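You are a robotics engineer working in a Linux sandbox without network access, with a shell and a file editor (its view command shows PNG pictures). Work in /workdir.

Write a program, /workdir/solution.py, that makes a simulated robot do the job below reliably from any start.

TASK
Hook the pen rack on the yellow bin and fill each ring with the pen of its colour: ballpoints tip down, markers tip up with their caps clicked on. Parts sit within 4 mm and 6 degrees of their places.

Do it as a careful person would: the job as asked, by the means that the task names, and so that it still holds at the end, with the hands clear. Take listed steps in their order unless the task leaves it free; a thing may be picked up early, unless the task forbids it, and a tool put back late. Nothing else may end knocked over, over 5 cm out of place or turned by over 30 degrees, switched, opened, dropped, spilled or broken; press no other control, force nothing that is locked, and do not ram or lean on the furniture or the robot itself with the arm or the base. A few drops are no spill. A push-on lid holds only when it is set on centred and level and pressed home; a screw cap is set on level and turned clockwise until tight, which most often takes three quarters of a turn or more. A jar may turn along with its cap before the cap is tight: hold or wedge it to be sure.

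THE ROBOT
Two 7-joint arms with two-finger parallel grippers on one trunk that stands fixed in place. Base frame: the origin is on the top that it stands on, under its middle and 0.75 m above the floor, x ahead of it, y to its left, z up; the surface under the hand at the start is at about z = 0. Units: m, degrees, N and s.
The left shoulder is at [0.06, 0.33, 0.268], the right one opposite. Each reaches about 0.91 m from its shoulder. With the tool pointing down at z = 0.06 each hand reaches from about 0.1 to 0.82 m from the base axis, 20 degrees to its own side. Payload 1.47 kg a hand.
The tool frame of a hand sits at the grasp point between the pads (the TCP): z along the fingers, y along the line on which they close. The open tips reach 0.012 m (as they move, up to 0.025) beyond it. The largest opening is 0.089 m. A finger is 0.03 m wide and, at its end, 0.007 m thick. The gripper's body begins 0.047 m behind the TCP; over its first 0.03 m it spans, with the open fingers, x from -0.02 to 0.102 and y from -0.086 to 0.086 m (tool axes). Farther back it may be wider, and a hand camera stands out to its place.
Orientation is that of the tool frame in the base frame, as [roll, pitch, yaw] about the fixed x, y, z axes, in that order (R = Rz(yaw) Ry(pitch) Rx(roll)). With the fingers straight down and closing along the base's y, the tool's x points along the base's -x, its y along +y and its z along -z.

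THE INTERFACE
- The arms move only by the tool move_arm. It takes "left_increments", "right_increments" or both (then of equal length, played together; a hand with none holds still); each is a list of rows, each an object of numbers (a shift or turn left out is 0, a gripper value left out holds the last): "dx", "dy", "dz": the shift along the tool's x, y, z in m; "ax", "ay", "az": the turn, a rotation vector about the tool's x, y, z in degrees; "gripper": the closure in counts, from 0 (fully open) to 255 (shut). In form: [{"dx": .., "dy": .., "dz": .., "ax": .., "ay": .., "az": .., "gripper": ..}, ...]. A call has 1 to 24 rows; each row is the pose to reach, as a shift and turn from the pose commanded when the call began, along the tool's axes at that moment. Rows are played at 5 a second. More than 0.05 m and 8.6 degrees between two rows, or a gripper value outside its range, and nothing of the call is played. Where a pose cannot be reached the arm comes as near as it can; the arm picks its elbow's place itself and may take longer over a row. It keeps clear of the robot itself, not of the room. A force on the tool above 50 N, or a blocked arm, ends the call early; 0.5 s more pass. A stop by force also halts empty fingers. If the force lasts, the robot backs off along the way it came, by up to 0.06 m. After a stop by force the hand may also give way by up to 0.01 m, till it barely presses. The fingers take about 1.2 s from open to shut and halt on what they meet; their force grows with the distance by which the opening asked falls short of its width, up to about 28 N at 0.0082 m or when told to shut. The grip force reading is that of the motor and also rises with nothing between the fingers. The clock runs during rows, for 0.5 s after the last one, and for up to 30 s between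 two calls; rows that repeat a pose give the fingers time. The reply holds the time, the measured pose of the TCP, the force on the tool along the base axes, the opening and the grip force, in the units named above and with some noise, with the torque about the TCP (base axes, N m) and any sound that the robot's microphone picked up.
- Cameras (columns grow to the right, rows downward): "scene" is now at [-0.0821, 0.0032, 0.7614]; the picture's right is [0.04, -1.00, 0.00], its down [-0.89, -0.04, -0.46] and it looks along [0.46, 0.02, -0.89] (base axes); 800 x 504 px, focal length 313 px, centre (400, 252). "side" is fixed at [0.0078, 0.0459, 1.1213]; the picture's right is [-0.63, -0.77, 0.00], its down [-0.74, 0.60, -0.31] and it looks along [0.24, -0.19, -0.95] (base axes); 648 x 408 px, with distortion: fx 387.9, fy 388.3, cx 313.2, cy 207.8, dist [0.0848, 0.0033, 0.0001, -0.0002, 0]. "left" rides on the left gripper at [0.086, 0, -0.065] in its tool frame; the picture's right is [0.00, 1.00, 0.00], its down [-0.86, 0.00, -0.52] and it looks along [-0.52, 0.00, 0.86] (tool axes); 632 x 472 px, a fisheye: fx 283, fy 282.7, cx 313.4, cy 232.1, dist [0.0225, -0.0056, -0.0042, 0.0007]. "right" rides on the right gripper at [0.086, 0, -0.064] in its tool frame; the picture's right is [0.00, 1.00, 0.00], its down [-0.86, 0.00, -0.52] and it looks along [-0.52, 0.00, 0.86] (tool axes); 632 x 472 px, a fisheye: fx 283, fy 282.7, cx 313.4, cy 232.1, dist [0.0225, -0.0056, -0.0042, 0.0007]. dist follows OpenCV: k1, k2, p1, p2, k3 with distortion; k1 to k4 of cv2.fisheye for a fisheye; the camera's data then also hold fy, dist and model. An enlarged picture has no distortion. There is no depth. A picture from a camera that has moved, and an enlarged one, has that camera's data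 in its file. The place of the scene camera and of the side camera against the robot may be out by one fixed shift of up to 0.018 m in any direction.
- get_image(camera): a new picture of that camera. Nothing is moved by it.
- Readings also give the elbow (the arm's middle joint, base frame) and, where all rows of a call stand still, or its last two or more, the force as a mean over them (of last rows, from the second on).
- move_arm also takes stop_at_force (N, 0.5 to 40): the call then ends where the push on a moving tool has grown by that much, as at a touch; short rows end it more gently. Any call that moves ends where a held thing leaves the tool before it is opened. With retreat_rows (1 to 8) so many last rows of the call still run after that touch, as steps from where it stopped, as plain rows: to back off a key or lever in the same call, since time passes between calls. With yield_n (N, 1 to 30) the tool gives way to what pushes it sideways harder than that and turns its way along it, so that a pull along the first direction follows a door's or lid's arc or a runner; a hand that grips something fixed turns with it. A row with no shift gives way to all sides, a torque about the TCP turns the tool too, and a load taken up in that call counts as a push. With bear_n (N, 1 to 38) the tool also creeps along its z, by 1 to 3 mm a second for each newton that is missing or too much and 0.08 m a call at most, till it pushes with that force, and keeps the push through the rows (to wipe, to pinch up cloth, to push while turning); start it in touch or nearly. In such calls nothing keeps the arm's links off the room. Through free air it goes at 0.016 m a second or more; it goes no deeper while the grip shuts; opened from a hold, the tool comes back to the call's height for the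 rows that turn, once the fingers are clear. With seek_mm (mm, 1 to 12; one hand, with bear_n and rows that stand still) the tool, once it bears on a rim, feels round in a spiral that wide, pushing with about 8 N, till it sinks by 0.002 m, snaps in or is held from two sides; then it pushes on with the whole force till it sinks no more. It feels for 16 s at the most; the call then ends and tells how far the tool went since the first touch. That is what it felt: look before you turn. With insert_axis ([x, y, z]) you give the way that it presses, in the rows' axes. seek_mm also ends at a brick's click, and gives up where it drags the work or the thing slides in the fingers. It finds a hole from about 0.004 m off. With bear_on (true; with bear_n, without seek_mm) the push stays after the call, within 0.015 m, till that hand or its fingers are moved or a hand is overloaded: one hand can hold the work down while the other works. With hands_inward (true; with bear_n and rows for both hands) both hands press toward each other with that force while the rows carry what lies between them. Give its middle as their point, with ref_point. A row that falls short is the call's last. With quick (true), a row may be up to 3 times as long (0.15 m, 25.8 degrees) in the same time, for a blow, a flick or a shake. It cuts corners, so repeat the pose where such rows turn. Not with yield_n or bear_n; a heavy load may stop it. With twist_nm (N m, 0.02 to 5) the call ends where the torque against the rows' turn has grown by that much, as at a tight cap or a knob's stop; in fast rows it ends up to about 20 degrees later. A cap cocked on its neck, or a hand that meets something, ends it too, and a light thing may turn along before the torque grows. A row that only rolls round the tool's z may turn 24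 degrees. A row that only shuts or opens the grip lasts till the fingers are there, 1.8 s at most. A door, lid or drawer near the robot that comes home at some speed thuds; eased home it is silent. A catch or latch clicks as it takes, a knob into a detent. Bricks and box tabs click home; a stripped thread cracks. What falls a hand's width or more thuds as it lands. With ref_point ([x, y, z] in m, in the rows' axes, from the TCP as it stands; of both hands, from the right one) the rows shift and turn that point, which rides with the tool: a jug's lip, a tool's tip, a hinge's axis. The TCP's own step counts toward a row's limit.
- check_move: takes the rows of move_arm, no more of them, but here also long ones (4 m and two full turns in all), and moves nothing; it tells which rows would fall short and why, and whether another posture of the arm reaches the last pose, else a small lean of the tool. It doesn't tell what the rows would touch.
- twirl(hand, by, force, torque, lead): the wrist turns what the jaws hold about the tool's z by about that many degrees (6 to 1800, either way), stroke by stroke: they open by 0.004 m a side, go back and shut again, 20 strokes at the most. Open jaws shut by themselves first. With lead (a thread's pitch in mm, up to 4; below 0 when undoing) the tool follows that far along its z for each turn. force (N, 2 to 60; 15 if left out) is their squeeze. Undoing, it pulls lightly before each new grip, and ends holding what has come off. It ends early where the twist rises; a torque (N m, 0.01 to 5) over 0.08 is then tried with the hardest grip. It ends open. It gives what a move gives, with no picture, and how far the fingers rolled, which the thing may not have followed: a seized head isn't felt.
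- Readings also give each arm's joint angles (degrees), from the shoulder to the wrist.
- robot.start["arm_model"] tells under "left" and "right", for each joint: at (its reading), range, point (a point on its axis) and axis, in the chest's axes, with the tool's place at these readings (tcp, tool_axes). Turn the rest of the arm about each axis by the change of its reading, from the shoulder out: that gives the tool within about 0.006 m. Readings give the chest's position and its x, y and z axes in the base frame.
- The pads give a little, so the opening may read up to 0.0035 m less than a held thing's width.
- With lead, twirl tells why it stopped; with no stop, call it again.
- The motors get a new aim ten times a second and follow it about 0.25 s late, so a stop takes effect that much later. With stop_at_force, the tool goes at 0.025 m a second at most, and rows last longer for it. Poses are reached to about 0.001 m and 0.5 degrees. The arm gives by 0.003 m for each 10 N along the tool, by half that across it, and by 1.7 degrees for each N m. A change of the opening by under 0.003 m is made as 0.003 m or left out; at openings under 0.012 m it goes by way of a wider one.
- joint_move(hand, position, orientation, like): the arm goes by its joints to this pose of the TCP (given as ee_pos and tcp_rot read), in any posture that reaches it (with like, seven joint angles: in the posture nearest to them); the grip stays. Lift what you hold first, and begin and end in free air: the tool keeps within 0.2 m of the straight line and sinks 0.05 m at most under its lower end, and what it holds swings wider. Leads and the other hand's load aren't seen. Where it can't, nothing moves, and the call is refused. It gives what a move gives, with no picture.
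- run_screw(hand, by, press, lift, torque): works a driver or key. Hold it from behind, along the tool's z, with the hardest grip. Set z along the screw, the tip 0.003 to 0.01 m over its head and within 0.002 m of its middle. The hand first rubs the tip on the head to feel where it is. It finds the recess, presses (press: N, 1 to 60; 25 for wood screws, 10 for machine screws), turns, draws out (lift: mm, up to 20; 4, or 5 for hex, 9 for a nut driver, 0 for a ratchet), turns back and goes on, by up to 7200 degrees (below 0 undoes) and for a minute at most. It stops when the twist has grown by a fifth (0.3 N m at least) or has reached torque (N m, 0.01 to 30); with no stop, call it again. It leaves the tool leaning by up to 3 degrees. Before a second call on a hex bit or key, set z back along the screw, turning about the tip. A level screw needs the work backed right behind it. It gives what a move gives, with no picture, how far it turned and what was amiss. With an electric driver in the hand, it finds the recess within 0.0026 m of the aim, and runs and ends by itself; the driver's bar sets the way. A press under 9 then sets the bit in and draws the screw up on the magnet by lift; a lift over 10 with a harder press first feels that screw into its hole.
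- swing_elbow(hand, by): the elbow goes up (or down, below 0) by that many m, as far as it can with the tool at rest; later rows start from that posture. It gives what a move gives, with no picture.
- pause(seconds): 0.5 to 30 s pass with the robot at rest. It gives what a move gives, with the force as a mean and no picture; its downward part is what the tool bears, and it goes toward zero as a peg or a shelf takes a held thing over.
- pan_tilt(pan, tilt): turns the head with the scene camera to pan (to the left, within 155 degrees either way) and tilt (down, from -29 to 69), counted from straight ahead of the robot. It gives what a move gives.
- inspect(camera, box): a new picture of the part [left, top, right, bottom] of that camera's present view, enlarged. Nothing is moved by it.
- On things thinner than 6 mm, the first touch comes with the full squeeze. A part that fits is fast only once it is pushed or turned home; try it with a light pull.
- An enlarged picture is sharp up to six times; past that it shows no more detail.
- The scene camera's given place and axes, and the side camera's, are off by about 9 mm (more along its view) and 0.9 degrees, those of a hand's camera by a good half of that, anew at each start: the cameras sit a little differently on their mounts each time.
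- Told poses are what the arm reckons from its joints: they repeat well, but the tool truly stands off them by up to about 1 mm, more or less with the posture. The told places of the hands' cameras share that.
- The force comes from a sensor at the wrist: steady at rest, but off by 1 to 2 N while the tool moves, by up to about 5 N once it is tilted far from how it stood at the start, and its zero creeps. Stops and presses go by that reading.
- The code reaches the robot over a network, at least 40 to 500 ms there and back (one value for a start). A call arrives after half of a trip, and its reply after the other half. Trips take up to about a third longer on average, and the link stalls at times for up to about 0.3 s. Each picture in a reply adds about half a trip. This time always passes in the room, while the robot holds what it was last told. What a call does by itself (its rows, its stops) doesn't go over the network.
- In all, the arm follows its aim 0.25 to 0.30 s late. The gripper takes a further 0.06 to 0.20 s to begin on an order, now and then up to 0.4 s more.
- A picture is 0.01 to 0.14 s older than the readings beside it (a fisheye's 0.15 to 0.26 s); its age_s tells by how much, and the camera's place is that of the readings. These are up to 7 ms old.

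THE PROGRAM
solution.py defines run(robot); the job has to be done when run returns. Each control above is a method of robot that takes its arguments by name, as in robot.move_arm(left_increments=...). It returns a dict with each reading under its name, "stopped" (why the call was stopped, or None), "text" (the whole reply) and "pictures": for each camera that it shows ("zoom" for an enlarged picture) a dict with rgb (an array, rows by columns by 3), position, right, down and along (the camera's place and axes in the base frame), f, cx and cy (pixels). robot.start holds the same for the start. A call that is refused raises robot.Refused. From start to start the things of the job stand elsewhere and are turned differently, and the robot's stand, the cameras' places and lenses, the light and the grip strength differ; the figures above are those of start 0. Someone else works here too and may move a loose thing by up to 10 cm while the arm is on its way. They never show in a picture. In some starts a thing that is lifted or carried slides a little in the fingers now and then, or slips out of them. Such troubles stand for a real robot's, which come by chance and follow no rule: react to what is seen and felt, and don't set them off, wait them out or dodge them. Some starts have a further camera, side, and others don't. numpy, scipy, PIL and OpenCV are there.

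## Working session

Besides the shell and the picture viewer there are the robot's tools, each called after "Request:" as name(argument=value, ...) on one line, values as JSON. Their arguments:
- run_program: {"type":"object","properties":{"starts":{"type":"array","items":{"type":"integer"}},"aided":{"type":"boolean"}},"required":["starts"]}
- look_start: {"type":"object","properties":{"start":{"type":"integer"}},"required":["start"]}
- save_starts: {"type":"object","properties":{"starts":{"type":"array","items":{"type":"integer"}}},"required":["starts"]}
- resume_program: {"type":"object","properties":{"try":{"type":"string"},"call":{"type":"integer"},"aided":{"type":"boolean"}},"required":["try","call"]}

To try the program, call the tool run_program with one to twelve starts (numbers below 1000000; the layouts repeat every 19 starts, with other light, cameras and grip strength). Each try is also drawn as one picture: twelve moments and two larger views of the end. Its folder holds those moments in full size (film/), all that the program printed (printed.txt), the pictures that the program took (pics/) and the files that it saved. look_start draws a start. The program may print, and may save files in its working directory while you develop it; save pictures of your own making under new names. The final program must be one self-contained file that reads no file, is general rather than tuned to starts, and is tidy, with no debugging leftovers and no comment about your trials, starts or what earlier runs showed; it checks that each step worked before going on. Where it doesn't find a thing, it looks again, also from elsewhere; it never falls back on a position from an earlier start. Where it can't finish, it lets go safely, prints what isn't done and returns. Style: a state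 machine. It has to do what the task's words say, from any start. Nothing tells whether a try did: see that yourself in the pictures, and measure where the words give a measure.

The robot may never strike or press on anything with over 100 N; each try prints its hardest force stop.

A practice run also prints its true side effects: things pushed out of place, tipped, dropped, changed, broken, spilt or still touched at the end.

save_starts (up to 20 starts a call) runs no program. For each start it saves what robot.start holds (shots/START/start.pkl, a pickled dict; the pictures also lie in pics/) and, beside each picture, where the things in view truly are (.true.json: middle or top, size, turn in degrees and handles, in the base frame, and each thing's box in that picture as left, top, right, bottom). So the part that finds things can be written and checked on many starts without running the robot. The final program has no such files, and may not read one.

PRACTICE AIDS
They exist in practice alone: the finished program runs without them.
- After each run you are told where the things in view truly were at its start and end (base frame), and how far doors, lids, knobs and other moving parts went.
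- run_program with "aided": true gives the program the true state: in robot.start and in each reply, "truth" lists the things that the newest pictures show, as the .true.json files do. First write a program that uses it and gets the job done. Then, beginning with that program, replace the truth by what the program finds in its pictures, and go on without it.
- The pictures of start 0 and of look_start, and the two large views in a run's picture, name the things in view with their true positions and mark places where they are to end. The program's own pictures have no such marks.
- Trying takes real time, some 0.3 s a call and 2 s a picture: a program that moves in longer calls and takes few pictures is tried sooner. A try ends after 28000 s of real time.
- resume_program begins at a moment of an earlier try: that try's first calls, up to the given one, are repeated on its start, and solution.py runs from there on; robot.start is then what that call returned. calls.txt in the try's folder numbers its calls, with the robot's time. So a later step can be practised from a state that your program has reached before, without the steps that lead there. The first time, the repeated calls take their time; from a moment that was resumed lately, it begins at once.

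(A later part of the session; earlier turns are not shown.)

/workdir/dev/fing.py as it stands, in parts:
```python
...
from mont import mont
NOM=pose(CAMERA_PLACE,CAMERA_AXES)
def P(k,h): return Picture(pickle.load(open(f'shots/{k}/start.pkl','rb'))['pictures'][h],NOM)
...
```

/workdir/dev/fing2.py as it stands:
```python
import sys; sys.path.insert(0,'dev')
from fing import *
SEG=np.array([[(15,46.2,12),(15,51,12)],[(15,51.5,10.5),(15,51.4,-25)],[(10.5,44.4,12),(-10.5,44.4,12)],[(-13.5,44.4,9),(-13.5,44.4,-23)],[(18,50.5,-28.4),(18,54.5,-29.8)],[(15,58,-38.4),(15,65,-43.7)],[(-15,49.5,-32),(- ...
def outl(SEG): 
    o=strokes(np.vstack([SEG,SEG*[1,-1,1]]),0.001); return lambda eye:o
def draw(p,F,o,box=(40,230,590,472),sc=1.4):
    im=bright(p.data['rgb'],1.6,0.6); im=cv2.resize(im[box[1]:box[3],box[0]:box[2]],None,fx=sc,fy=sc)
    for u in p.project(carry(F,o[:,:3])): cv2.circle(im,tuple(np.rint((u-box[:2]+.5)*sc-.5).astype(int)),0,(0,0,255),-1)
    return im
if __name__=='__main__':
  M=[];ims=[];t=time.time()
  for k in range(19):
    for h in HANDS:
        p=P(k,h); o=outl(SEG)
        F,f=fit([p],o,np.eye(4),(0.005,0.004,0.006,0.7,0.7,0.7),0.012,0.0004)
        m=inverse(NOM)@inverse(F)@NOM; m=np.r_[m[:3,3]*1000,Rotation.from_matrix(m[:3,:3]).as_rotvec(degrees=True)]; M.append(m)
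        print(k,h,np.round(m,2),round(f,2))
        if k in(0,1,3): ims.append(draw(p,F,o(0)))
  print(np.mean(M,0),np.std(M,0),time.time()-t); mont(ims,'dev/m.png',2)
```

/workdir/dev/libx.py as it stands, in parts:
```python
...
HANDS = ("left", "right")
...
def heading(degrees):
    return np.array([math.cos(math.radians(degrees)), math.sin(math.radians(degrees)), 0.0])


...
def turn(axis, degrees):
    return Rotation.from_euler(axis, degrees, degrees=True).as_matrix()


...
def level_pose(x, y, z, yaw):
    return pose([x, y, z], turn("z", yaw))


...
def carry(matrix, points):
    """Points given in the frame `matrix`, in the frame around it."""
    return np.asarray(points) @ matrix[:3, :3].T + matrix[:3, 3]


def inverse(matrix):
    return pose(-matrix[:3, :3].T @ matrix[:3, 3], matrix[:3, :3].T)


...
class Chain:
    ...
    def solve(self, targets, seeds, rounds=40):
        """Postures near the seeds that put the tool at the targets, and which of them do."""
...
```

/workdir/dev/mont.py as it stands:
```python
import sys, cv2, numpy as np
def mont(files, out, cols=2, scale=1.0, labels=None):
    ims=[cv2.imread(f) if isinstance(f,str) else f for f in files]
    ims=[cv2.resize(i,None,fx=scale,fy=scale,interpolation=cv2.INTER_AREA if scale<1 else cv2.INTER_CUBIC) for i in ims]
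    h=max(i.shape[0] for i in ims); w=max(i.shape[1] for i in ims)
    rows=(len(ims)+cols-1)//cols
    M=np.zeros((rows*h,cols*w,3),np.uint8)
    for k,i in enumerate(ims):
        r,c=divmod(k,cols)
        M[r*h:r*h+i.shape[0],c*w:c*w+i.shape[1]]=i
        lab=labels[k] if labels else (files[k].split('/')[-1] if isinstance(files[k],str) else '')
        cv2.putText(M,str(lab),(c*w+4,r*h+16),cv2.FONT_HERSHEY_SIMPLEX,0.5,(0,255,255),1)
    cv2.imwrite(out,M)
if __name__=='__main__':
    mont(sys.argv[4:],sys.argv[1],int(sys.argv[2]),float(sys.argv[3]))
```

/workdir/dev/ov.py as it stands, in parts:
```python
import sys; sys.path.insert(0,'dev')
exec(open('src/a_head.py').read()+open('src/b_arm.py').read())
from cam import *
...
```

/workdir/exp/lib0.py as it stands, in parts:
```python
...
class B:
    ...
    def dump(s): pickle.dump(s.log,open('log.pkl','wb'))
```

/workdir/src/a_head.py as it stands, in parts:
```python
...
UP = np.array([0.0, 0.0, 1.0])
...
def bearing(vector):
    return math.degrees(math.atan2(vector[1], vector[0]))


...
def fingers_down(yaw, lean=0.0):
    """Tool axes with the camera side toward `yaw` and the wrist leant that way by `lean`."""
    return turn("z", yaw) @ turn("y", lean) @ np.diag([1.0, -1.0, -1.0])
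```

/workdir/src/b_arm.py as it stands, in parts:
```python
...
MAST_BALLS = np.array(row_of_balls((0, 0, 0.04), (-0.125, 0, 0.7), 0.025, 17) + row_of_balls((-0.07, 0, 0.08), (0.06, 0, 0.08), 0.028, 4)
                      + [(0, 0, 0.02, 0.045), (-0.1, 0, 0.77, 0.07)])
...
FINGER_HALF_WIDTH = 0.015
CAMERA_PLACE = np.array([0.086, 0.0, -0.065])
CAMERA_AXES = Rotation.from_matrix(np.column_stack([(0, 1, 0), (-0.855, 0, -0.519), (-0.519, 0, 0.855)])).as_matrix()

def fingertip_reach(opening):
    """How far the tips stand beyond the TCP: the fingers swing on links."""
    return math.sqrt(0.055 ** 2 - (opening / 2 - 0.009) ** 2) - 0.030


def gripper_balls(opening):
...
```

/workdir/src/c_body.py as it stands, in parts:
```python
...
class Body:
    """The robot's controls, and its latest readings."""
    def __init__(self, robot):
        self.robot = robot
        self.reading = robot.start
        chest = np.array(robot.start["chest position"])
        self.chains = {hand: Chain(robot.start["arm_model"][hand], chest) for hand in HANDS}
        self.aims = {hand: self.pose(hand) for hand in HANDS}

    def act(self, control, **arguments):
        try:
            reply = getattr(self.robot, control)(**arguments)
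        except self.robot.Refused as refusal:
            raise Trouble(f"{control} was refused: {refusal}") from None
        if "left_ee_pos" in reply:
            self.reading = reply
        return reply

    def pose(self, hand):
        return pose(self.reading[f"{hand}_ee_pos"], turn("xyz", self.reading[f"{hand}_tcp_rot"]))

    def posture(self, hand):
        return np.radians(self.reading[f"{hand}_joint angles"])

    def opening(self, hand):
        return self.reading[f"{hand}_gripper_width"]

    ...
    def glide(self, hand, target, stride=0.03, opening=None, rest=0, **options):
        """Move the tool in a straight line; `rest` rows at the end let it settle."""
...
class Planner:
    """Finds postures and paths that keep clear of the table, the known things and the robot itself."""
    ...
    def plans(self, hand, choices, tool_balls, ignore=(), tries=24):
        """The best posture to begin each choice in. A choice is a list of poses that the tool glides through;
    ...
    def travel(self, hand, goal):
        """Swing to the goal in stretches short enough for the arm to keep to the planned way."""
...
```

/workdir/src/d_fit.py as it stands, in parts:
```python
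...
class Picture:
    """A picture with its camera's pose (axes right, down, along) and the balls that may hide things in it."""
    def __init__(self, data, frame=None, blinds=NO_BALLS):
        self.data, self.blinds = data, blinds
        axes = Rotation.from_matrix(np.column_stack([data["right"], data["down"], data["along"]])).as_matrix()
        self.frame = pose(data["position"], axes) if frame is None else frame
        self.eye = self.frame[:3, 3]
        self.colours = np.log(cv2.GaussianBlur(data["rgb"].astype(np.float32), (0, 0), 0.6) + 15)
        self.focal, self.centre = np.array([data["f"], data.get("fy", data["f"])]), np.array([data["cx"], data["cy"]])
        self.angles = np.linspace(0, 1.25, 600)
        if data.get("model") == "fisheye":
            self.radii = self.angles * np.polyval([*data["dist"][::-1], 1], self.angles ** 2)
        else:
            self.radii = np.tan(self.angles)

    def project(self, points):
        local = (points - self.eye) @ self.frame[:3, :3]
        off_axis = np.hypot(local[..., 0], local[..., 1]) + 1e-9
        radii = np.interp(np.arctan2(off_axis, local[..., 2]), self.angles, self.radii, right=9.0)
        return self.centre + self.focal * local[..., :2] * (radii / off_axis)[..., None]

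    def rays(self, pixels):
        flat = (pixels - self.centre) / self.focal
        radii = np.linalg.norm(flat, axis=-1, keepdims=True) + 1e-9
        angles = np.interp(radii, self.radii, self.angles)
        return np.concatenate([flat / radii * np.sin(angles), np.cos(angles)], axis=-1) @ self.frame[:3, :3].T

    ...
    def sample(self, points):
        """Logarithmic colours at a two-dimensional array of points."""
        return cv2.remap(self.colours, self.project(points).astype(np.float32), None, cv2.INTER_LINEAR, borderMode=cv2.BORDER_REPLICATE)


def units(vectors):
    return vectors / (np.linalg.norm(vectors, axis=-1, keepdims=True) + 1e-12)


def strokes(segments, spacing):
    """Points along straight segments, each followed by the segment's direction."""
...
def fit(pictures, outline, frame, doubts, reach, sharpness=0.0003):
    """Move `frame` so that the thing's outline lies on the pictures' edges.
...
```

View /workdir/dev/m.png

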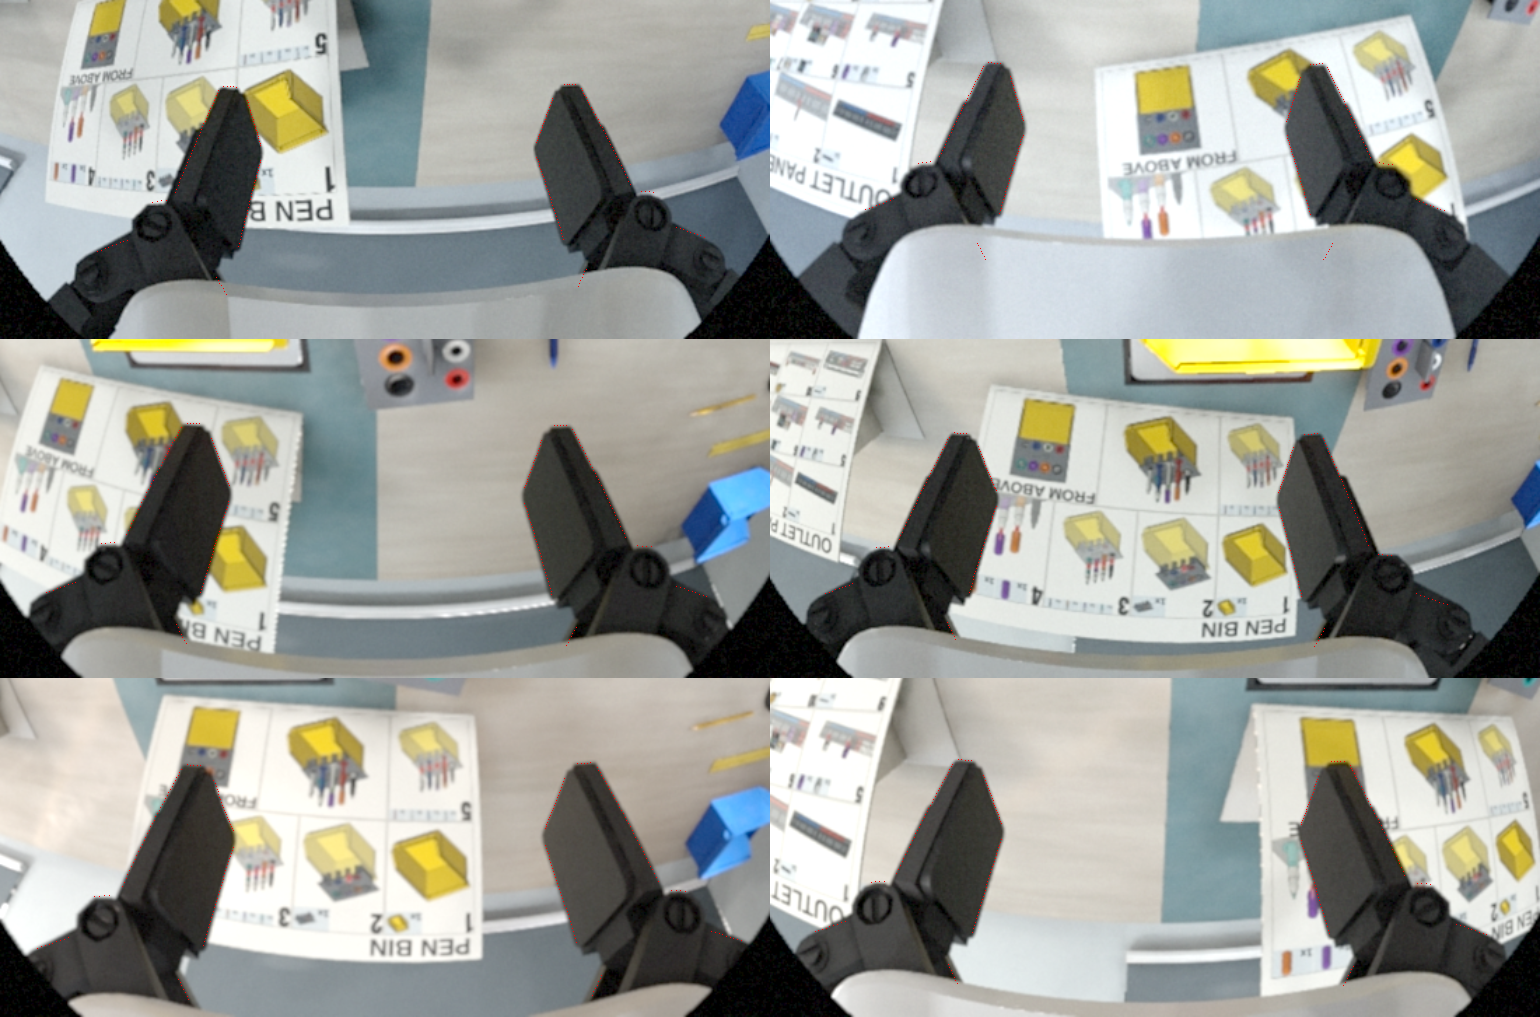

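Request:
save_starts(starts=[100,101,102,103,104,105,106,107,108,109,110,111,112,113,114,115,116,117,118,119])

```text
shots/100: start.pkl, pics/000_scene.true.json, pics/000_right.true.json, pics/000_left.true.json, pics/000_side.true.json
shots/101: start.pkl, pics/000_scene.true.json, pics/000_right.true.json, pics/000_left.true.json, pics/000_side.true.json
shots/102: start.pkl, pics/000_scene.true.json, pics/000_right.true.json, pics/000_left.true.json, pics/000_side.true.json
shots/103: start.pkl, pics/000_scene.true.json, pics/000_right.true.json, pics/000_left.true.json, pics/000_side.true.json
shots/104: start.pkl, pics/000_scene.true.json, pics/000_right.true.json, pics/000_left.true.json, pics/000_side.true.json
shots/105: start.pkl, pics/000_scene.true.json, pics/000_right.true.json, pics/000_left.true.json, pics/000_side.true.json
shots/106: start.pkl, pics/000_scene.true.json, pics/000_right.true.json, pics/000_left.true.json, pics/000_side.true.json
shots/107: start.pkl, pics/000_scene.true.json, pics/000_right.true.json, pics/000_left.true.json, pics/000_side.true.json
shots/108: start.pkl, pics/000_scene.true.json, pics/000_right.true.json, pics/000_left.true.json, pics/000_side.true.json
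shots/109: start.pkl, pics/000_scene.true.json, pics/000_right.true.json, pics/000_left.true.json, pics/000_side.true.json
shots/110: start.pkl, pics/000_scene.true.json, pics/000_right.true.json, pics/000_left.true.json, pics/000_side.true.json
shots/111: start.pkl, pics/000_scene.true.json, pics/000_right.true.json, pics/000_left.true.json, pics/000_side.true.json
shots/112: start.pkl, pics/000_scene.true.json, pics/000_right.true.json, pics/000_left.true.json, pics/000_side.true.json
shots/113: start.pkl, pics/000_scene.true.json, pics/000_right.true.json, pics/000_left.true.json, pics/000_side.true.json
shots/114: start.pkl, pics/000_scene.true.json, pics/000_right.true.json, pics/000_left.true.json, pics/000_side.true.json
shots/115: start.pkl, pics/000_scene.true.json, pics/000_right.true.json, pics/000_left.true.json, pics/000_side.true.json
shots/116: start.pkl, pics/000_scene.true.json, pics/000_right.true.json, pics/000_left.true.json, pics/000_side.true.json
shots/117: start.pkl, pics/000_scene.true.json, pics/000_right.true.json, pics/000_left.true.json, pics/000_side.true.json
shots/118: start.pkl, pics/000_scene.true.json, pics/000_right.true.json, pics/000_left.true.json, pics/000_side.true.json
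shots/119: start.pkl, pics/000_scene.true.json, pics/000_right.true.json, pics/000_left.true.json, pics/000_side.true.json
```

Request:
save_starts(starts=[120,121,122,123,124,125,126,127,128,129,130,131,132,133,134,135,136,137,138,139])

```text
shots/120: start.pkl, pics/000_scene.true.json, pics/000_right.true.json, pics/000_left.true.json, pics/000_side.true.json
shots/121: start.pkl, pics/000_scene.true.json, pics/000_right.true.json, pics/000_left.true.json, pics/000_side.true.json
shots/122: start.pkl, pics/000_scene.true.json, pics/000_right.true.json, pics/000_left.true.json, pics/000_side.true.json
shots/123: start.pkl, pics/000_scene.true.json, pics/000_right.true.json, pics/000_left.true.json, pics/000_side.true.json
shots/124: start.pkl, pics/000_scene.true.json, pics/000_right.true.json, pics/000_left.true.json, pics/000_side.true.json
shots/125: start.pkl, pics/000_scene.true.json, pics/000_right.true.json, pics/000_left.true.json, pics/000_side.true.json
shots/126: start.pkl, pics/000_scene.true.json, pics/000_right.true.json, pics/000_left.true.json, pics/000_side.true.json
shots/127: start.pkl, pics/000_scene.true.json, pics/000_right.true.json, pics/000_left.true.json, pics/000_side.true.json
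shots/128: start.pkl, pics/000_scene.true.json, pics/000_right.true.json, pics/000_left.true.json, pics/000_side.true.json
shots/129: start.pkl, pics/000_scene.true.json, pics/000_right.true.json, pics/000_left.true.json, pics/000_side.true.json
shots/130: start.pkl, pics/000_scene.true.json, pics/000_right.true.json, pics/000_left.true.json, pics/000_side.true.json
shots/131: start.pkl, pics/000_scene.true.json, pics/000_right.true.json, pics/000_left.true.json, pics/000_side.true.json
shots/132: start.pkl, pics/000_scene.true.json, pics/000_right.true.json, pics/000_left.true.json, pics/000_side.true.json
shots/133: start.pkl, pics/000_scene.true.json, pics/000_right.true.json, pics/000_left.true.json, pics/000_side.true.json
shots/134: start.pkl, pics/000_scene.true.json, pics/000_right.true.json, pics/000_left.true.json, pics/000_side.true.json
shots/135: start.pkl, pics/000_scene.true.json, pics/000_right.true.json, pics/000_left.true.json, pics/000_side.true.json
shots/136: start.pkl, pics/000_scene.true.json, pics/000_right.true.json, pics/000_left.true.json, pics/000_side.true.json
shots/137: start.pkl, pics/000_scene.true.json, pics/000_right.true.json, pics/000_left.true.json, pics/000_side.true.json
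shots/138: start.pkl, pics/000_scene.true.json, pics/000_right.true.json, pics/000_left.true.json, pics/000_side.true.json
shots/139: start.pkl, pics/000_scene.true.json, pics/000_right.true.json, pics/000_left.true.json, pics/000_side.true.json
```

```bash
ls /workdir/shots | wc -l; df -h /workdir | tail -1
```

```text
59
/dev/vda        252G  1.9G   80G   3% /
```

```bash
cd /workdir; ls src dev exp; cat > dev/fing3.py <<'E'
import sys,os; sys.path.insert(0,'dev')
from fing2 import *
SEG=np.array([[(15,47,12),(15,50.5,12)],[(15,51.5,10),(15,51.5,-3)],[(15,51.5,-13),(15,51.4,-24)],[(10,44.4,12),(-10,44.4,12)],[(-13.5,44.4,8),(-13.5,44.4,-20)],[(18,51,-28.6),(18,54,-29.6)],[(15,58.5,-38.8),(15,64,-43)]])/1000
ks=sorted(int(k) for k in os.listdir('shots')); pics=[P(k,h) for k in ks for h in HANDS]
def tw(x): return pose(x[:3],Rotation.from_rotvec(x[3:]).as_matrix())
def untw(T): return np.r_[T[:3,3],Rotation.from_matrix(T[:3,:3]).as_rotvec()]
def edges(p,F,SEG):
    out=[]; t=np.arange(-30,31)*0.00004
    for k,s in enumerate(SEG):
        for m in(1,-1):
            o=strokes([s*[1,m,1]],0.0015); pts,al=o[:,:3],o[:,3:]; eye=carry(inverse(F),p.eye); ac=units(np.cross(al,pts-eye))
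            X=carry(F,pts[:,None]+t[:,None]*ac[:,None]); g=np.linalg.norm(gaussian_filter1d(p.sample(X),5,axis=1,order=1),axis=2)*12.5
            i=g.argmax(1); ok=(i>3)&(i<57)&(g.max(1)>0.3)
            r=p.rays(p.project(X[np.arange(len(X)),i]))@NOM[:3,:3]
            out+=[(k,m,*d) for d in r[ok]]
    return np.array(out)
def res(m,S,E):
    C=NOM@tw(m); k=E[:,0].astype(int); s=S.reshape(-1,2,3)[k]*np.c_[np.ones(len(k)),E[:,1],np.ones(len(k))][:,None]
    n=units(np.cross(s[:,0]-C[:3,3],s[:,1]-C[:3,3])); return ((E[:,2:]@C[:3,:3].T)*n).sum(1)*283
Fs=[fit([p],outl(SEG),np.eye(4),(0.005,0.004,0.007,0.7,0.7,0.7),0.012,0.0004)[0] for p in pics]
M=np.array([untw(inverse(NOM)@inverse(F)@NOM) for F in Fs]); S=SEG.ravel().copy(); S0=S.copy()
sig=np.full((len(SEG),2,3),0.003); sig[3:5,:,1]=1e-5; sig=sig.ravel(); ms=np.array([.003,.003,.007,.005,.005,.005])
for it in range(8):
    if it in(0,2,4): Es=[edges(p,NOM@inverse(tw(m))@inverse(NOM),S.reshape(-1,2,3)) for p,m in zip(pics,M)]
    n=len(pics)*6+len(S); H=np.zeros((n,n)); g=np.zeros(n); allr=[]
    for i,(m,E) in enumerate(zip(M,Es)):
        r=res(m,S,E); allr.append(r); J=np.array([(res(m+1e-6*e,S,E)-r)/1e-6 for e in np.eye(6)]+[(res(m,S+1e-6*e,E)-r)/1e-6 for e in np.eye(len(S))]).T
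        w=1/(1+(r/0.5)**2)/1.0**2; ix=np.r_[6*i:6*i+6,n-len(S):n]
        H[np.ix_(ix,ix)]+=J.T@(J*w[:,None]); g[ix]+=J.T@(w*r)
    pr=np.r_[np.tile(ms,len(pics)),sig]**-2; H+=np.diag(pr); g+=pr*np.r_[M.ravel(),S-S0]
    d=-np.linalg.solve(H,g); M+=d[:-len(S)].reshape(-1,6); S+=d[-len(S):]
    print(it,np.median(np.abs(np.concatenate(allr))))
print(np.round(S.reshape(-1,2,3)*1000,2).tolist()); sc=[1e3]*3+[57.3]*3
print(np.round(M.mean(0)*sc,2),np.round(M.std(0)*sc,2)); print(np.round(np.corrcoef(M.T),2))
Hi=np.linalg.inv(H); print('sd',np.round(np.sqrt(np.diag(Hi))[:6]*sc,2))
print('left/right',np.round(M[::2].mean(0)*sc,2),np.round(M[1::2].mean(0)*sc,2))
E=np.vstack(Es); r=np.concatenate(allr)
for k in range(len(SEG)): print(k,[ (int(((E[:,0]==k)&(E[:,1]==m)).sum()),round(float(np.median(abs(r[(E[:,0]==k)&(E[:,1]==m)]))),2)) for m in(1,-1)])
pickle.dump((S,M,ks),open('dev/fing.pkl','wb')); print(np.round(M[2]*sc,2))
E
time python dev/fing3.py
```

```text
dev:
ba.py
build.sh
cal006.pkl
cam.py
fing.py
fing2.py
kin0.py
libx.py
m.png
m1.png
m2.png
m3.png
mont.py
ov.py
t1.py
t2.py

exp:
common.py
e1.py
e2.py
e3.py
lib0.py

src:
a_head.py
b_arm.py
c_body.py
d_fit.py
0 0.5393677480228641
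1 0.21149026555724132
2 0.19231482017831797
3 0.176934332043176
4 0.18407436962661936
5 0.1813487870190058
6 0.18032266930629187
7 0.17960933548215208
[[[15.18, 46.89, 9.78], [15.35, 50.37, 9.62]], [[15.94, 50.84, 10.05], [16.47, 50.68, -2.93]], [[9.02, 57.13, -13.27], [9.36, 56.97, -24.26]], [[10.01, 44.4, 10.02], [-9.99, 44.4, 9.91]], [[-13.8, 44.4, 8.0], [-13.97, 44.4, -20.0]], [[17.52, 50.78, -29.21], [15.81, 52.24, -28.35]], [[12.42, 59.38, -34.95], [9.92, 64.63, -37.52]]]
[-0.19 -0.14 -0.5   0.    0.08  0.04] [2.83 3.02 6.52 0.12 0.16 0.22]
[[ 1.   -0.14  0.05  0.08  0.37 -0.12]
 [-0.14  1.    0.13 -0.56 -0.04  0.04]
 [ 0.05  0.13  1.   -0.    0.15  0.02]
 [ 0.08 -0.56 -0.    1.    0.01 -0.15]
 [ 0.37 -0.04  0.15  0.01  1.    0.69]
 [-0.12  0.04  0.02 -0.15  0.69  1.  ]]
sd [0.55 0.43 0.59 0.21 0.21 0.14]
left/right [ 0.04 -0.45 -0.31  0.01  0.14  0.07] [-0.42  0.17 -0.69 -0.01  0.01  0.02]
0 [(236, 0.16), (236, 0.18)]
1 [(1061, 0.23), (1059, 0.22)]
2 [(822, 0.22), (826, 0.19)]
3 [(1513, 0.1), (1520, 0.1)]
4 [(2237, 0.18), (2232, 0.19)]
5 [(174, 0.81), (189, 0.89)]
6 [(531, 0.31), (584, 0.25)]
[ 1.68 -0.16  4.87  0.15  0.18 -0.07]
real	0m17.346s
user	0m14.998s
sys	0m1.093s
```

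```bash
cd /workdir; python - <<'E'
import pickle,os,numpy as np
from scipy.spatial.transform import Rotation as Rot
A=[]
for k in os.listdir('shots'):
  s=pickle.load(open(f'shots/{k}/start.pkl','rb'))
  for h in('left','right'):
    p=s['pictures'][h]; R=Rot.from_euler('xyz',s[h+'_tcp_rot'],degrees=True).as_matrix()
    A.append(np.r_[R.T@(p['position']-s[h+'_ee_pos'])*1000,R.T@np.array(p['along']),R.T@np.array(p['right']),p['f'],p['cx'],p['cy']])
A=np.array(A); print(np.round(A.mean(0),4),np.round(A.std(0),4),np.degrees(np.arcsin(A.mean(0)[3])))
print(np.round(A[::2].mean(0),4),np.round(A[1::2].mean(0),4))
import json
for k in sorted(map(int,os.listdir('shots')))[::6]:
  s=pickle.load(open(f'shots/{k}/start.pkl','rb')); p=s['pictures']['scene']; t=json.load(open(f'shots/{k}/pics/000_scene.true.json'))['things']
  print(k,s['chest position'],np.round(p['position'],3),p['f'],s['head pan, tilt'],list(s['pictures']),[x['foot_top_z'] for x in t if x['name']=='parts bin'])
E
```

```text
[ 8.63831e+01 -4.79000e-02 -6.45312e+01 -5.16900e-01 -2.00000e-04
  8.56100e-01 -2.00000e-04  1.00000e+00  1.00000e-04  2.83000e+02
  3.13400e+02  2.32100e+02] [9.208e-01 7.399e-01 6.146e-01 9.000e-04 9.000e-04 5.000e-04 1.000e-03
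 0.000e+00 8.000e-04 0.000e+00 0.000e+00 0.000e+00] -31.121396598955833
[ 8.63231e+01 -4.31000e-02 -6.48479e+01 -5.16900e-01 -2.00000e-04
  8.56100e-01 -3.00000e-04  1.00000e+00  0.00000e+00  2.83000e+02
  3.13400e+02  2.32100e+02] [ 8.64431e+01 -5.26000e-02 -6.42146e+01 -5.16800e-01 -2.00000e-04
  8.56100e-01 -2.00000e-04  1.00000e+00  2.00000e-04  2.83000e+02
  3.13400e+02  2.32100e+02]
0 [0.0, -0.0001, 0.268] [-0.082  0.003  0.761] 313.1 [2.3, 62.5] ['scene', 'right', 'left', 'side'] []
6 [0.0, -0.0002, 0.2678] [-0.085  0.015  0.76 ] 360.5 [11.5, 63.5] ['scene', 'right', 'left', 'side'] [[0.0, 0.11]]
12 [0.0001, 0.0, 0.268] [-0.085 -0.02   0.761] 334.3 [-15.1, 62.6] ['scene', 'right', 'left', 'side'] []
18 [-0.0, 0.0001, 0.2679] [-0.088 -0.011  0.757] 328.5 [-8.7, 65.8] ['scene', 'right', 'left', 'side'] [[0.0, 0.11]]
105 [0.0001, 0.0, 0.2681] [-0.089 -0.007  0.756] 367.4 [-5.4, 66.3] ['scene', 'right', 'left', 'side'] [[0.0, 0.11]]
111 [0.0, -0.0001, 0.268] [-0.082 -0.006  0.762] 327.2 [-4.7, 62.2] ['scene', 'right', 'left', 'side'] [[0.0, 0.11]]
117 [0.0001, -0.0002, 0.2679] [-0.08  -0.004  0.763] 386.6 [-2.6, 61.0] ['scene', 'right', 'left', 'side'] [[0.0, 0.11]]
123 [-0.0001, -0.0, 0.268] [-0.081  0.013  0.763] 359.9 [9.6, 61.3] ['scene', 'right', 'left', 'side'] [[0.0, 0.11]]
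129 [0.0001, 0.0001, 0.2682] [-0.08  -0.008  0.763] 314.5 [-5.5, 61.2] ['scene', 'right', 'left', 'side'] [[0.0, 0.11]]
135 [0.0, 0.0002, 0.2679] [-0.078  0.008  0.766] 343.1 [5.6, 59.5] ['scene', 'right', 'left', 'side'] [[0.0, 0.11]]
```

```bash
cd /workdir; python - <<'E'
s=open('src/b_arm.py').read()
old=s[s.index('CAMERA_PLACE ='):s.index('def fingertip_reach')]
new='''CAMERA_MOUNT = pose([0.0864, 0.0, -0.0645], turn("y", -31.12) @ turn("z", 90))


'''
open('src/b_arm.py','w').write(s.replace(old,new))
s=open('dev/fing.py').read().replace("NOM=pose(CAMERA_PLACE,CAMERA_AXES)","NOM=CAMERA_MOUNT"); open('dev/fing.py','w').write(s)
s=open('dev/fing3.py').read()
a=s.index('SEG=np.array'); b=s.index('\n',a)
s=s[:a]+"SEG=np.array([[(15.2,46.9,9.8),(15.3,50.4,9.6)],[(15.9,50.8,9),(16.4,50.7,-3)],[(9,57.1,-13.3),(9.4,57,-24.3)],[(10,44.4,10),(-10,44.4,10)],[(-13.8,44.4,8),(-13.9,44.4,-20)],[(12.4,59.4,-35),(9.9,64.6,-37.5)]])/1000"+s[b:]
open('dev/fing3.py','w').write(s)
E
python dev/fing3.py | tail -20
cat > dev/t3.py <<'E'
import sys; sys.path.insert(0,'dev')
from fing2 import *
S,M,ks=pickle.load(open('dev/fing.pkl','rb')); S=S.reshape(-1,2,3)
p=P(1,'left'); F,f=fit([p],outl(S),np.eye(4),(0.004,0.004,0.007,0.35,0.35,0.35),0.014,0.0003); MOUNT=inverse(F)@NOM
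m=inverse(NOM)@MOUNT; print(np.round(m[:3,3]*1000,2),np.round(Rotation.from_matrix(m[:3,:3]).as_rotvec(degrees=True),2),f)
def circle(c,r,n):
    a=np.linspace(0,2*np.pi,n,endpoint=False); return np.c_[c[0]+r*np.cos(a),c[1]+r*np.sin(a),np.full(n,c[2]),-np.sin(a),np.cos(a),0*a]
O=np.vstack([circle((u,v,0),r,24) for u,rs in((-0.03,(0.0158,0.0091)),(0.03,(0.0128,0.006))) for v in np.array([-1.5,-.5,.5,1.5])*0.035 for r in rs])
L=pickle.load(open('runs/006_start1/log.pkl','rb'))
for l in L[:6]:
    s=l['read']; T=pose(s['left_ee_pos'],turn('xyz',s['left_tcp_rot'])); q=Picture(l['pics'][-1],T@MOUNT)
    for d in((0.005,0.005,0.005,0,0,3),(0.005,0.005,0.005,1,1,3)):
        F,f=fit([q],lambda e:O,level_pose(0.486,0.148,0.046,98),d,0.008,0.0002)
        print(np.round(F[:3,3]*1000,2),np.round(Rotation.from_matrix(F[:3,:3]).as_euler('xyz',degrees=True),2),round(f,2),end='  ')
    print(np.round(q.eye,2))
print(np.array([0.487,0.139])+0.0095*heading(98)[:2])
E
python dev/t3.py
```

```text
5 0.17987587093872323
6 0.17805546925881133
7 0.17745327086824264
[[[15.53, 46.92, 10.55], [15.74, 50.42, 10.35]], [[16.23, 50.93, 9.01], [16.56, 50.72, -3.0]], [[8.88, 57.39, -13.3], [9.03, 57.34, -24.31]], [[10.0, 44.4, 10.91], [-10.0, 44.4, 10.85]], [[-13.56, 44.4, 8.0], [-13.81, 44.4, -20.0]], [[13.31, 60.38, -35.68], [9.48, 64.07, -35.49]]]
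[-0.19  0.03 -0.15 -0.    0.08  0.04] [2.85 3.05 6.51 0.11 0.15 0.21]
[[ 1.   -0.14  0.05  0.04  0.34 -0.14]
 [-0.14  1.    0.14 -0.48 -0.03  0.05]
 [ 0.05  0.14  1.    0.16  0.15  0.02]
 [ 0.04 -0.48  0.16  1.   -0.05 -0.2 ]
 [ 0.34 -0.03  0.15 -0.05  1.    0.71]
 [-0.14  0.05  0.02 -0.2   0.71  1.  ]]
sd [0.55 0.45 0.61 0.22 0.22 0.14]
left/right [ 0.04 -0.27  0.04  0.01  0.14  0.07] [-0.42  0.33 -0.34 -0.01  0.01  0.02]
0 [(236, 0.16), (235, 0.17)]
1 [(944, 0.19), (942, 0.19)]
2 [(823, 0.21), (826, 0.19)]
3 [(1515, 0.09), (1520, 0.1)]
4 [(2234, 0.19), (2231, 0.19)]
5 [(464, 0.37), (472, 0.27)]
[ 1.72 -0.06  5.26  0.09  0.16 -0.06]
[1.77 0.09 5.17] [0.16 0.16 0.01] 1.0
[486.36 149.53  46.84] [ 0.    0.   97.51] 0.93  [486.13 149.48  47.51] [ 0.6  -0.11 97.54] 0.94  [0.38 0.14 0.29]
[485.12 149.33  45.76] [ 0.    0.   97.46] 0.99  [485.15 149.37  45.81] [ 0.39  0.44 97.37] 0.98  [0.42 0.22 0.28]
[485.75 149.84  45.99] [ 0.    0.   97.51] 0.95  [485.71 149.83  45.71] [-0.28  0.74 97.54] 0.96  [0.49 0.2  0.29]
[485.69 149.63  45.64] [ 0.   0.  97.5] 0.91  [485.65 149.67  45.76] [-0.83  0.56 97.59] 0.91  [0.54 0.18 0.31]
[486.6  149.11  46.37] [ 0.    0.   97.51] 0.92  [486.56 149.01  46.7 ] [ 0.52 -0.41 97.6 ] 0.91  [0.4  0.07 0.36]
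[485.17 148.8   46.67] [ 0.    0.   97.18] 0.85  [485.31 148.53  46.13] [-5.000e-02  6.400e-01  9.719e+01] 0.87  [0.45 0.23 0.17]
[0.48567786 0.14840755]
```

```bash
cd /workdir; cat > exp/harness.py <<'E'


# ================================================================ development harness
import pickle


def trace(*a):
    print(*a)


class Logged:
    def __init__(self, robot):
        self._r = robot
        self.Refused = robot.Refused
        self.start = robot.start
        self.file = open("log.pkl", "wb")
        self.n = 0
        self.dump("start", {}, robot.start)

    def dump(self, name, args, reply):
        r = dict(reply)
        r["pictures"] = {k: dict(p, rgb=cv2.imencode(".jpg", p["rgb"], [cv2.IMWRITE_JPEG_QUALITY, 98, cv2.IMWRITE_JPEG_SAMPLING_FACTOR, cv2.IMWRITE_JPEG_SAMPLING_FACTOR_444])[1]) for k, p in reply.get("pictures", {}).items()}
        pickle.dump((name, args, r), self.file)
        self.file.flush()

    def __getattr__(self, name):
        def call(**args):
            try:
                reply = getattr(self._r, name)(**args)
            except self.Refused as e:
                self.dump(name, args, {"refused": str(e)})
                raise
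            self.n += 1
            self.dump(name, args, reply)
            return reply
        return call
E
cat > src/e_eyes.py <<'E'


# ---------------------------------------------------------------- the cameras

# Outline of an open finger as its hand's camera sees it, in tool axes (mm).
FINGER_EDGES = np.array([[(15.5, 46.9, 10.5), (15.7, 50.4, 10.4)], [(16.2, 50.9, 9.0), (16.6, 50.7, -3.0)],
                         [(8.9, 57.4, -13.3), (9.0, 57.3, -24.3)], [(10.0, 44.4, 10.9), (-10.0, 44.4, 10.9)],
                         [(-13.6, 44.4, 8.0), (-13.8, 44.4, -20.0)], [(13.3, 60.4, -35.7), (9.5, 64.1, -35.5)]]) / 1000


class Eyes:
    """Takes pictures, and knows where the hands' cameras really sit."""

    def __init__(self, body):
        self.body = body
        self.mounts = {hand: CAMERA_MOUNT for hand in HANDS}

    def calibrate(self, hand, data):
        """Find the camera's place on the hand from where it sees the open fingers."""
        fingers = strokes(np.vstack([FINGER_EDGES, FINGER_EDGES * [1, -1, 1]]), 0.001)
        tool, found = fit([Picture(data, CAMERA_MOUNT)], lambda eye: fingers, np.eye(4), (0.004, 0.004, 0.007, 0.35, 0.35, 0.35), 0.015)
        if found > 0.75:
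            self.mounts[hand] = inverse(tool) @ CAMERA_MOUNT
        return found > 0.75

    def blinds(self):
        balls = [MAST_BALLS]
        for hand, chain in self.body.chains.items():
            middles, radii = chain.balls(self.body.posture(hand)[None], np.zeros((0, 4)))
            on_tool = gripper_balls(self.body.opening(hand))
            balls += [np.c_[middles[0], radii], np.c_[carry(self.body.pose(hand), on_tool[:, :3]), on_tool[:, 3]]]
        return np.vstack(balls)

    def look(self, camera, around=None):
        """A new picture; with `around`, enlarged to the part that shows these points."""
        frame = None
        if camera in HANDS:
            self.body.act("pause", seconds=0.5)
            frame = self.body.pose(camera) @ self.mounts[camera]
        if around is None:
            return Picture(self.body.act("get_image", camera=camera)["pictures"][camera], frame, self.blinds())
        whole = Picture(self.body.views[camera], frame)
        pixels, size = whole.project(around), np.array(whole.colours.shape[1::-1])
        low = np.clip(pixels.min(axis=0) - 12, 0, size - 60)
        high = np.clip(pixels.max(axis=0) + 12, low + 60, size)
        return Picture(self.body.act("inspect", camera=camera, box=[int(edge) for edge in (*low, *high)])["pictures"]["zoom"], frame, self.blinds())
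E
python - <<'E'
s=open('/workdir/src/c_body.py').read()
s=s.replace("""        self.aims = {hand: self.pose(hand) for hand in HANDS}
""","""        self.aims = {hand: self.pose(hand) for hand in HANDS}
        self.views = dict(robot.start["pictures"])
""").replace("""            self.reading = reply
""","""            self.reading = reply
        self.views.update(reply.get("pictures") or {})
""")
open('/workdir/src/c_body.py','w').write(s)
s=open('/workdir/src/d_fit.py').read()
s=s.replace("""        self.data, self.blinds = data, blinds
""","""        self.data = data
""").replace("""        self.eye = self.frame[:3, 3]
""","""        self.eye = self.frame[:3, 3]
        self.blinds = blinds[np.linalg.norm(blinds[:, :3] - self.eye, axis=1) > blinds[:, 3] + 0.02]
""")
open('/workdir/src/d_fit.py','w').write(s)
E
cat > exp/e4.py <<'E'
def run(robot):
    robot=Logged(robot); b=Body(robot); P=Planner(b); E=Eyes(b); s=robot.start
    for h in HANDS: print('cal',E.calibrate(h,s['pictures'][h]))
    tr={t['name']:t for t in s['truth']}
    c=np.array(tr['parts bin']['centre']) if 'parts bin' in tr else 0.42*heading(s['head pan, tilt'][0])
    c[2]=0
    def park(h):
        sh=b.chains[h].shoulder; side=1 if h=='left' else -1
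        az=side*np.clip((side*bearing(sh-c))%360,70,160)
        pl=P.plans(h,[[pose(sh*[1,1,0]+0.42*heading(az)+UP*0.36,fingers_down(az+y))] for y in(0,90,180,270)],gripper_balls(0.088))
        P.travel(h,pl[0].posture); P.parked[h]=b.posture(h)
    near=min(HANDS,key=lambda h:np.linalg.norm(b.chains[h].shoulder-c)); far=HANDS[near=='left']
    park(far)
    out=bearing(c); mid=c-0.13*heading(out)+UP*0.35
    poses=[pose(mid+heading(out+90)*d,fingers_down(out+180,15)) for d in(-0.15,-0.05,0.05,0.15)]
    pl=P.plans(near,[poses,poses[::-1]],gripper_balls(0.088)); print(near,[(round(p.cost,2),p.choice) for p in pl])
    if pl:
        P.travel(near,pl[0].posture)
        for T in [poses,poses[::-1]][pl[0].choice]:
            b.glide(near,T); E.look(near)
    park(near)
    E.look('scene')
    for d in(-0.22,0.22):
        m=c-0.05*heading(out)+heading(out+90)*(d+0.08)
        E.look('scene',np.array([m+0.3*heading(out+a) for a in(0,90,180,270)]))
    print(b.reading['time'])
E
cat src/a_head.py src/b_arm.py src/c_body.py src/d_fit.py src/e_eyes.py exp/harness.py exp/e4.py > solution.py; python -c "import solution"
```

```text
(no output)
```

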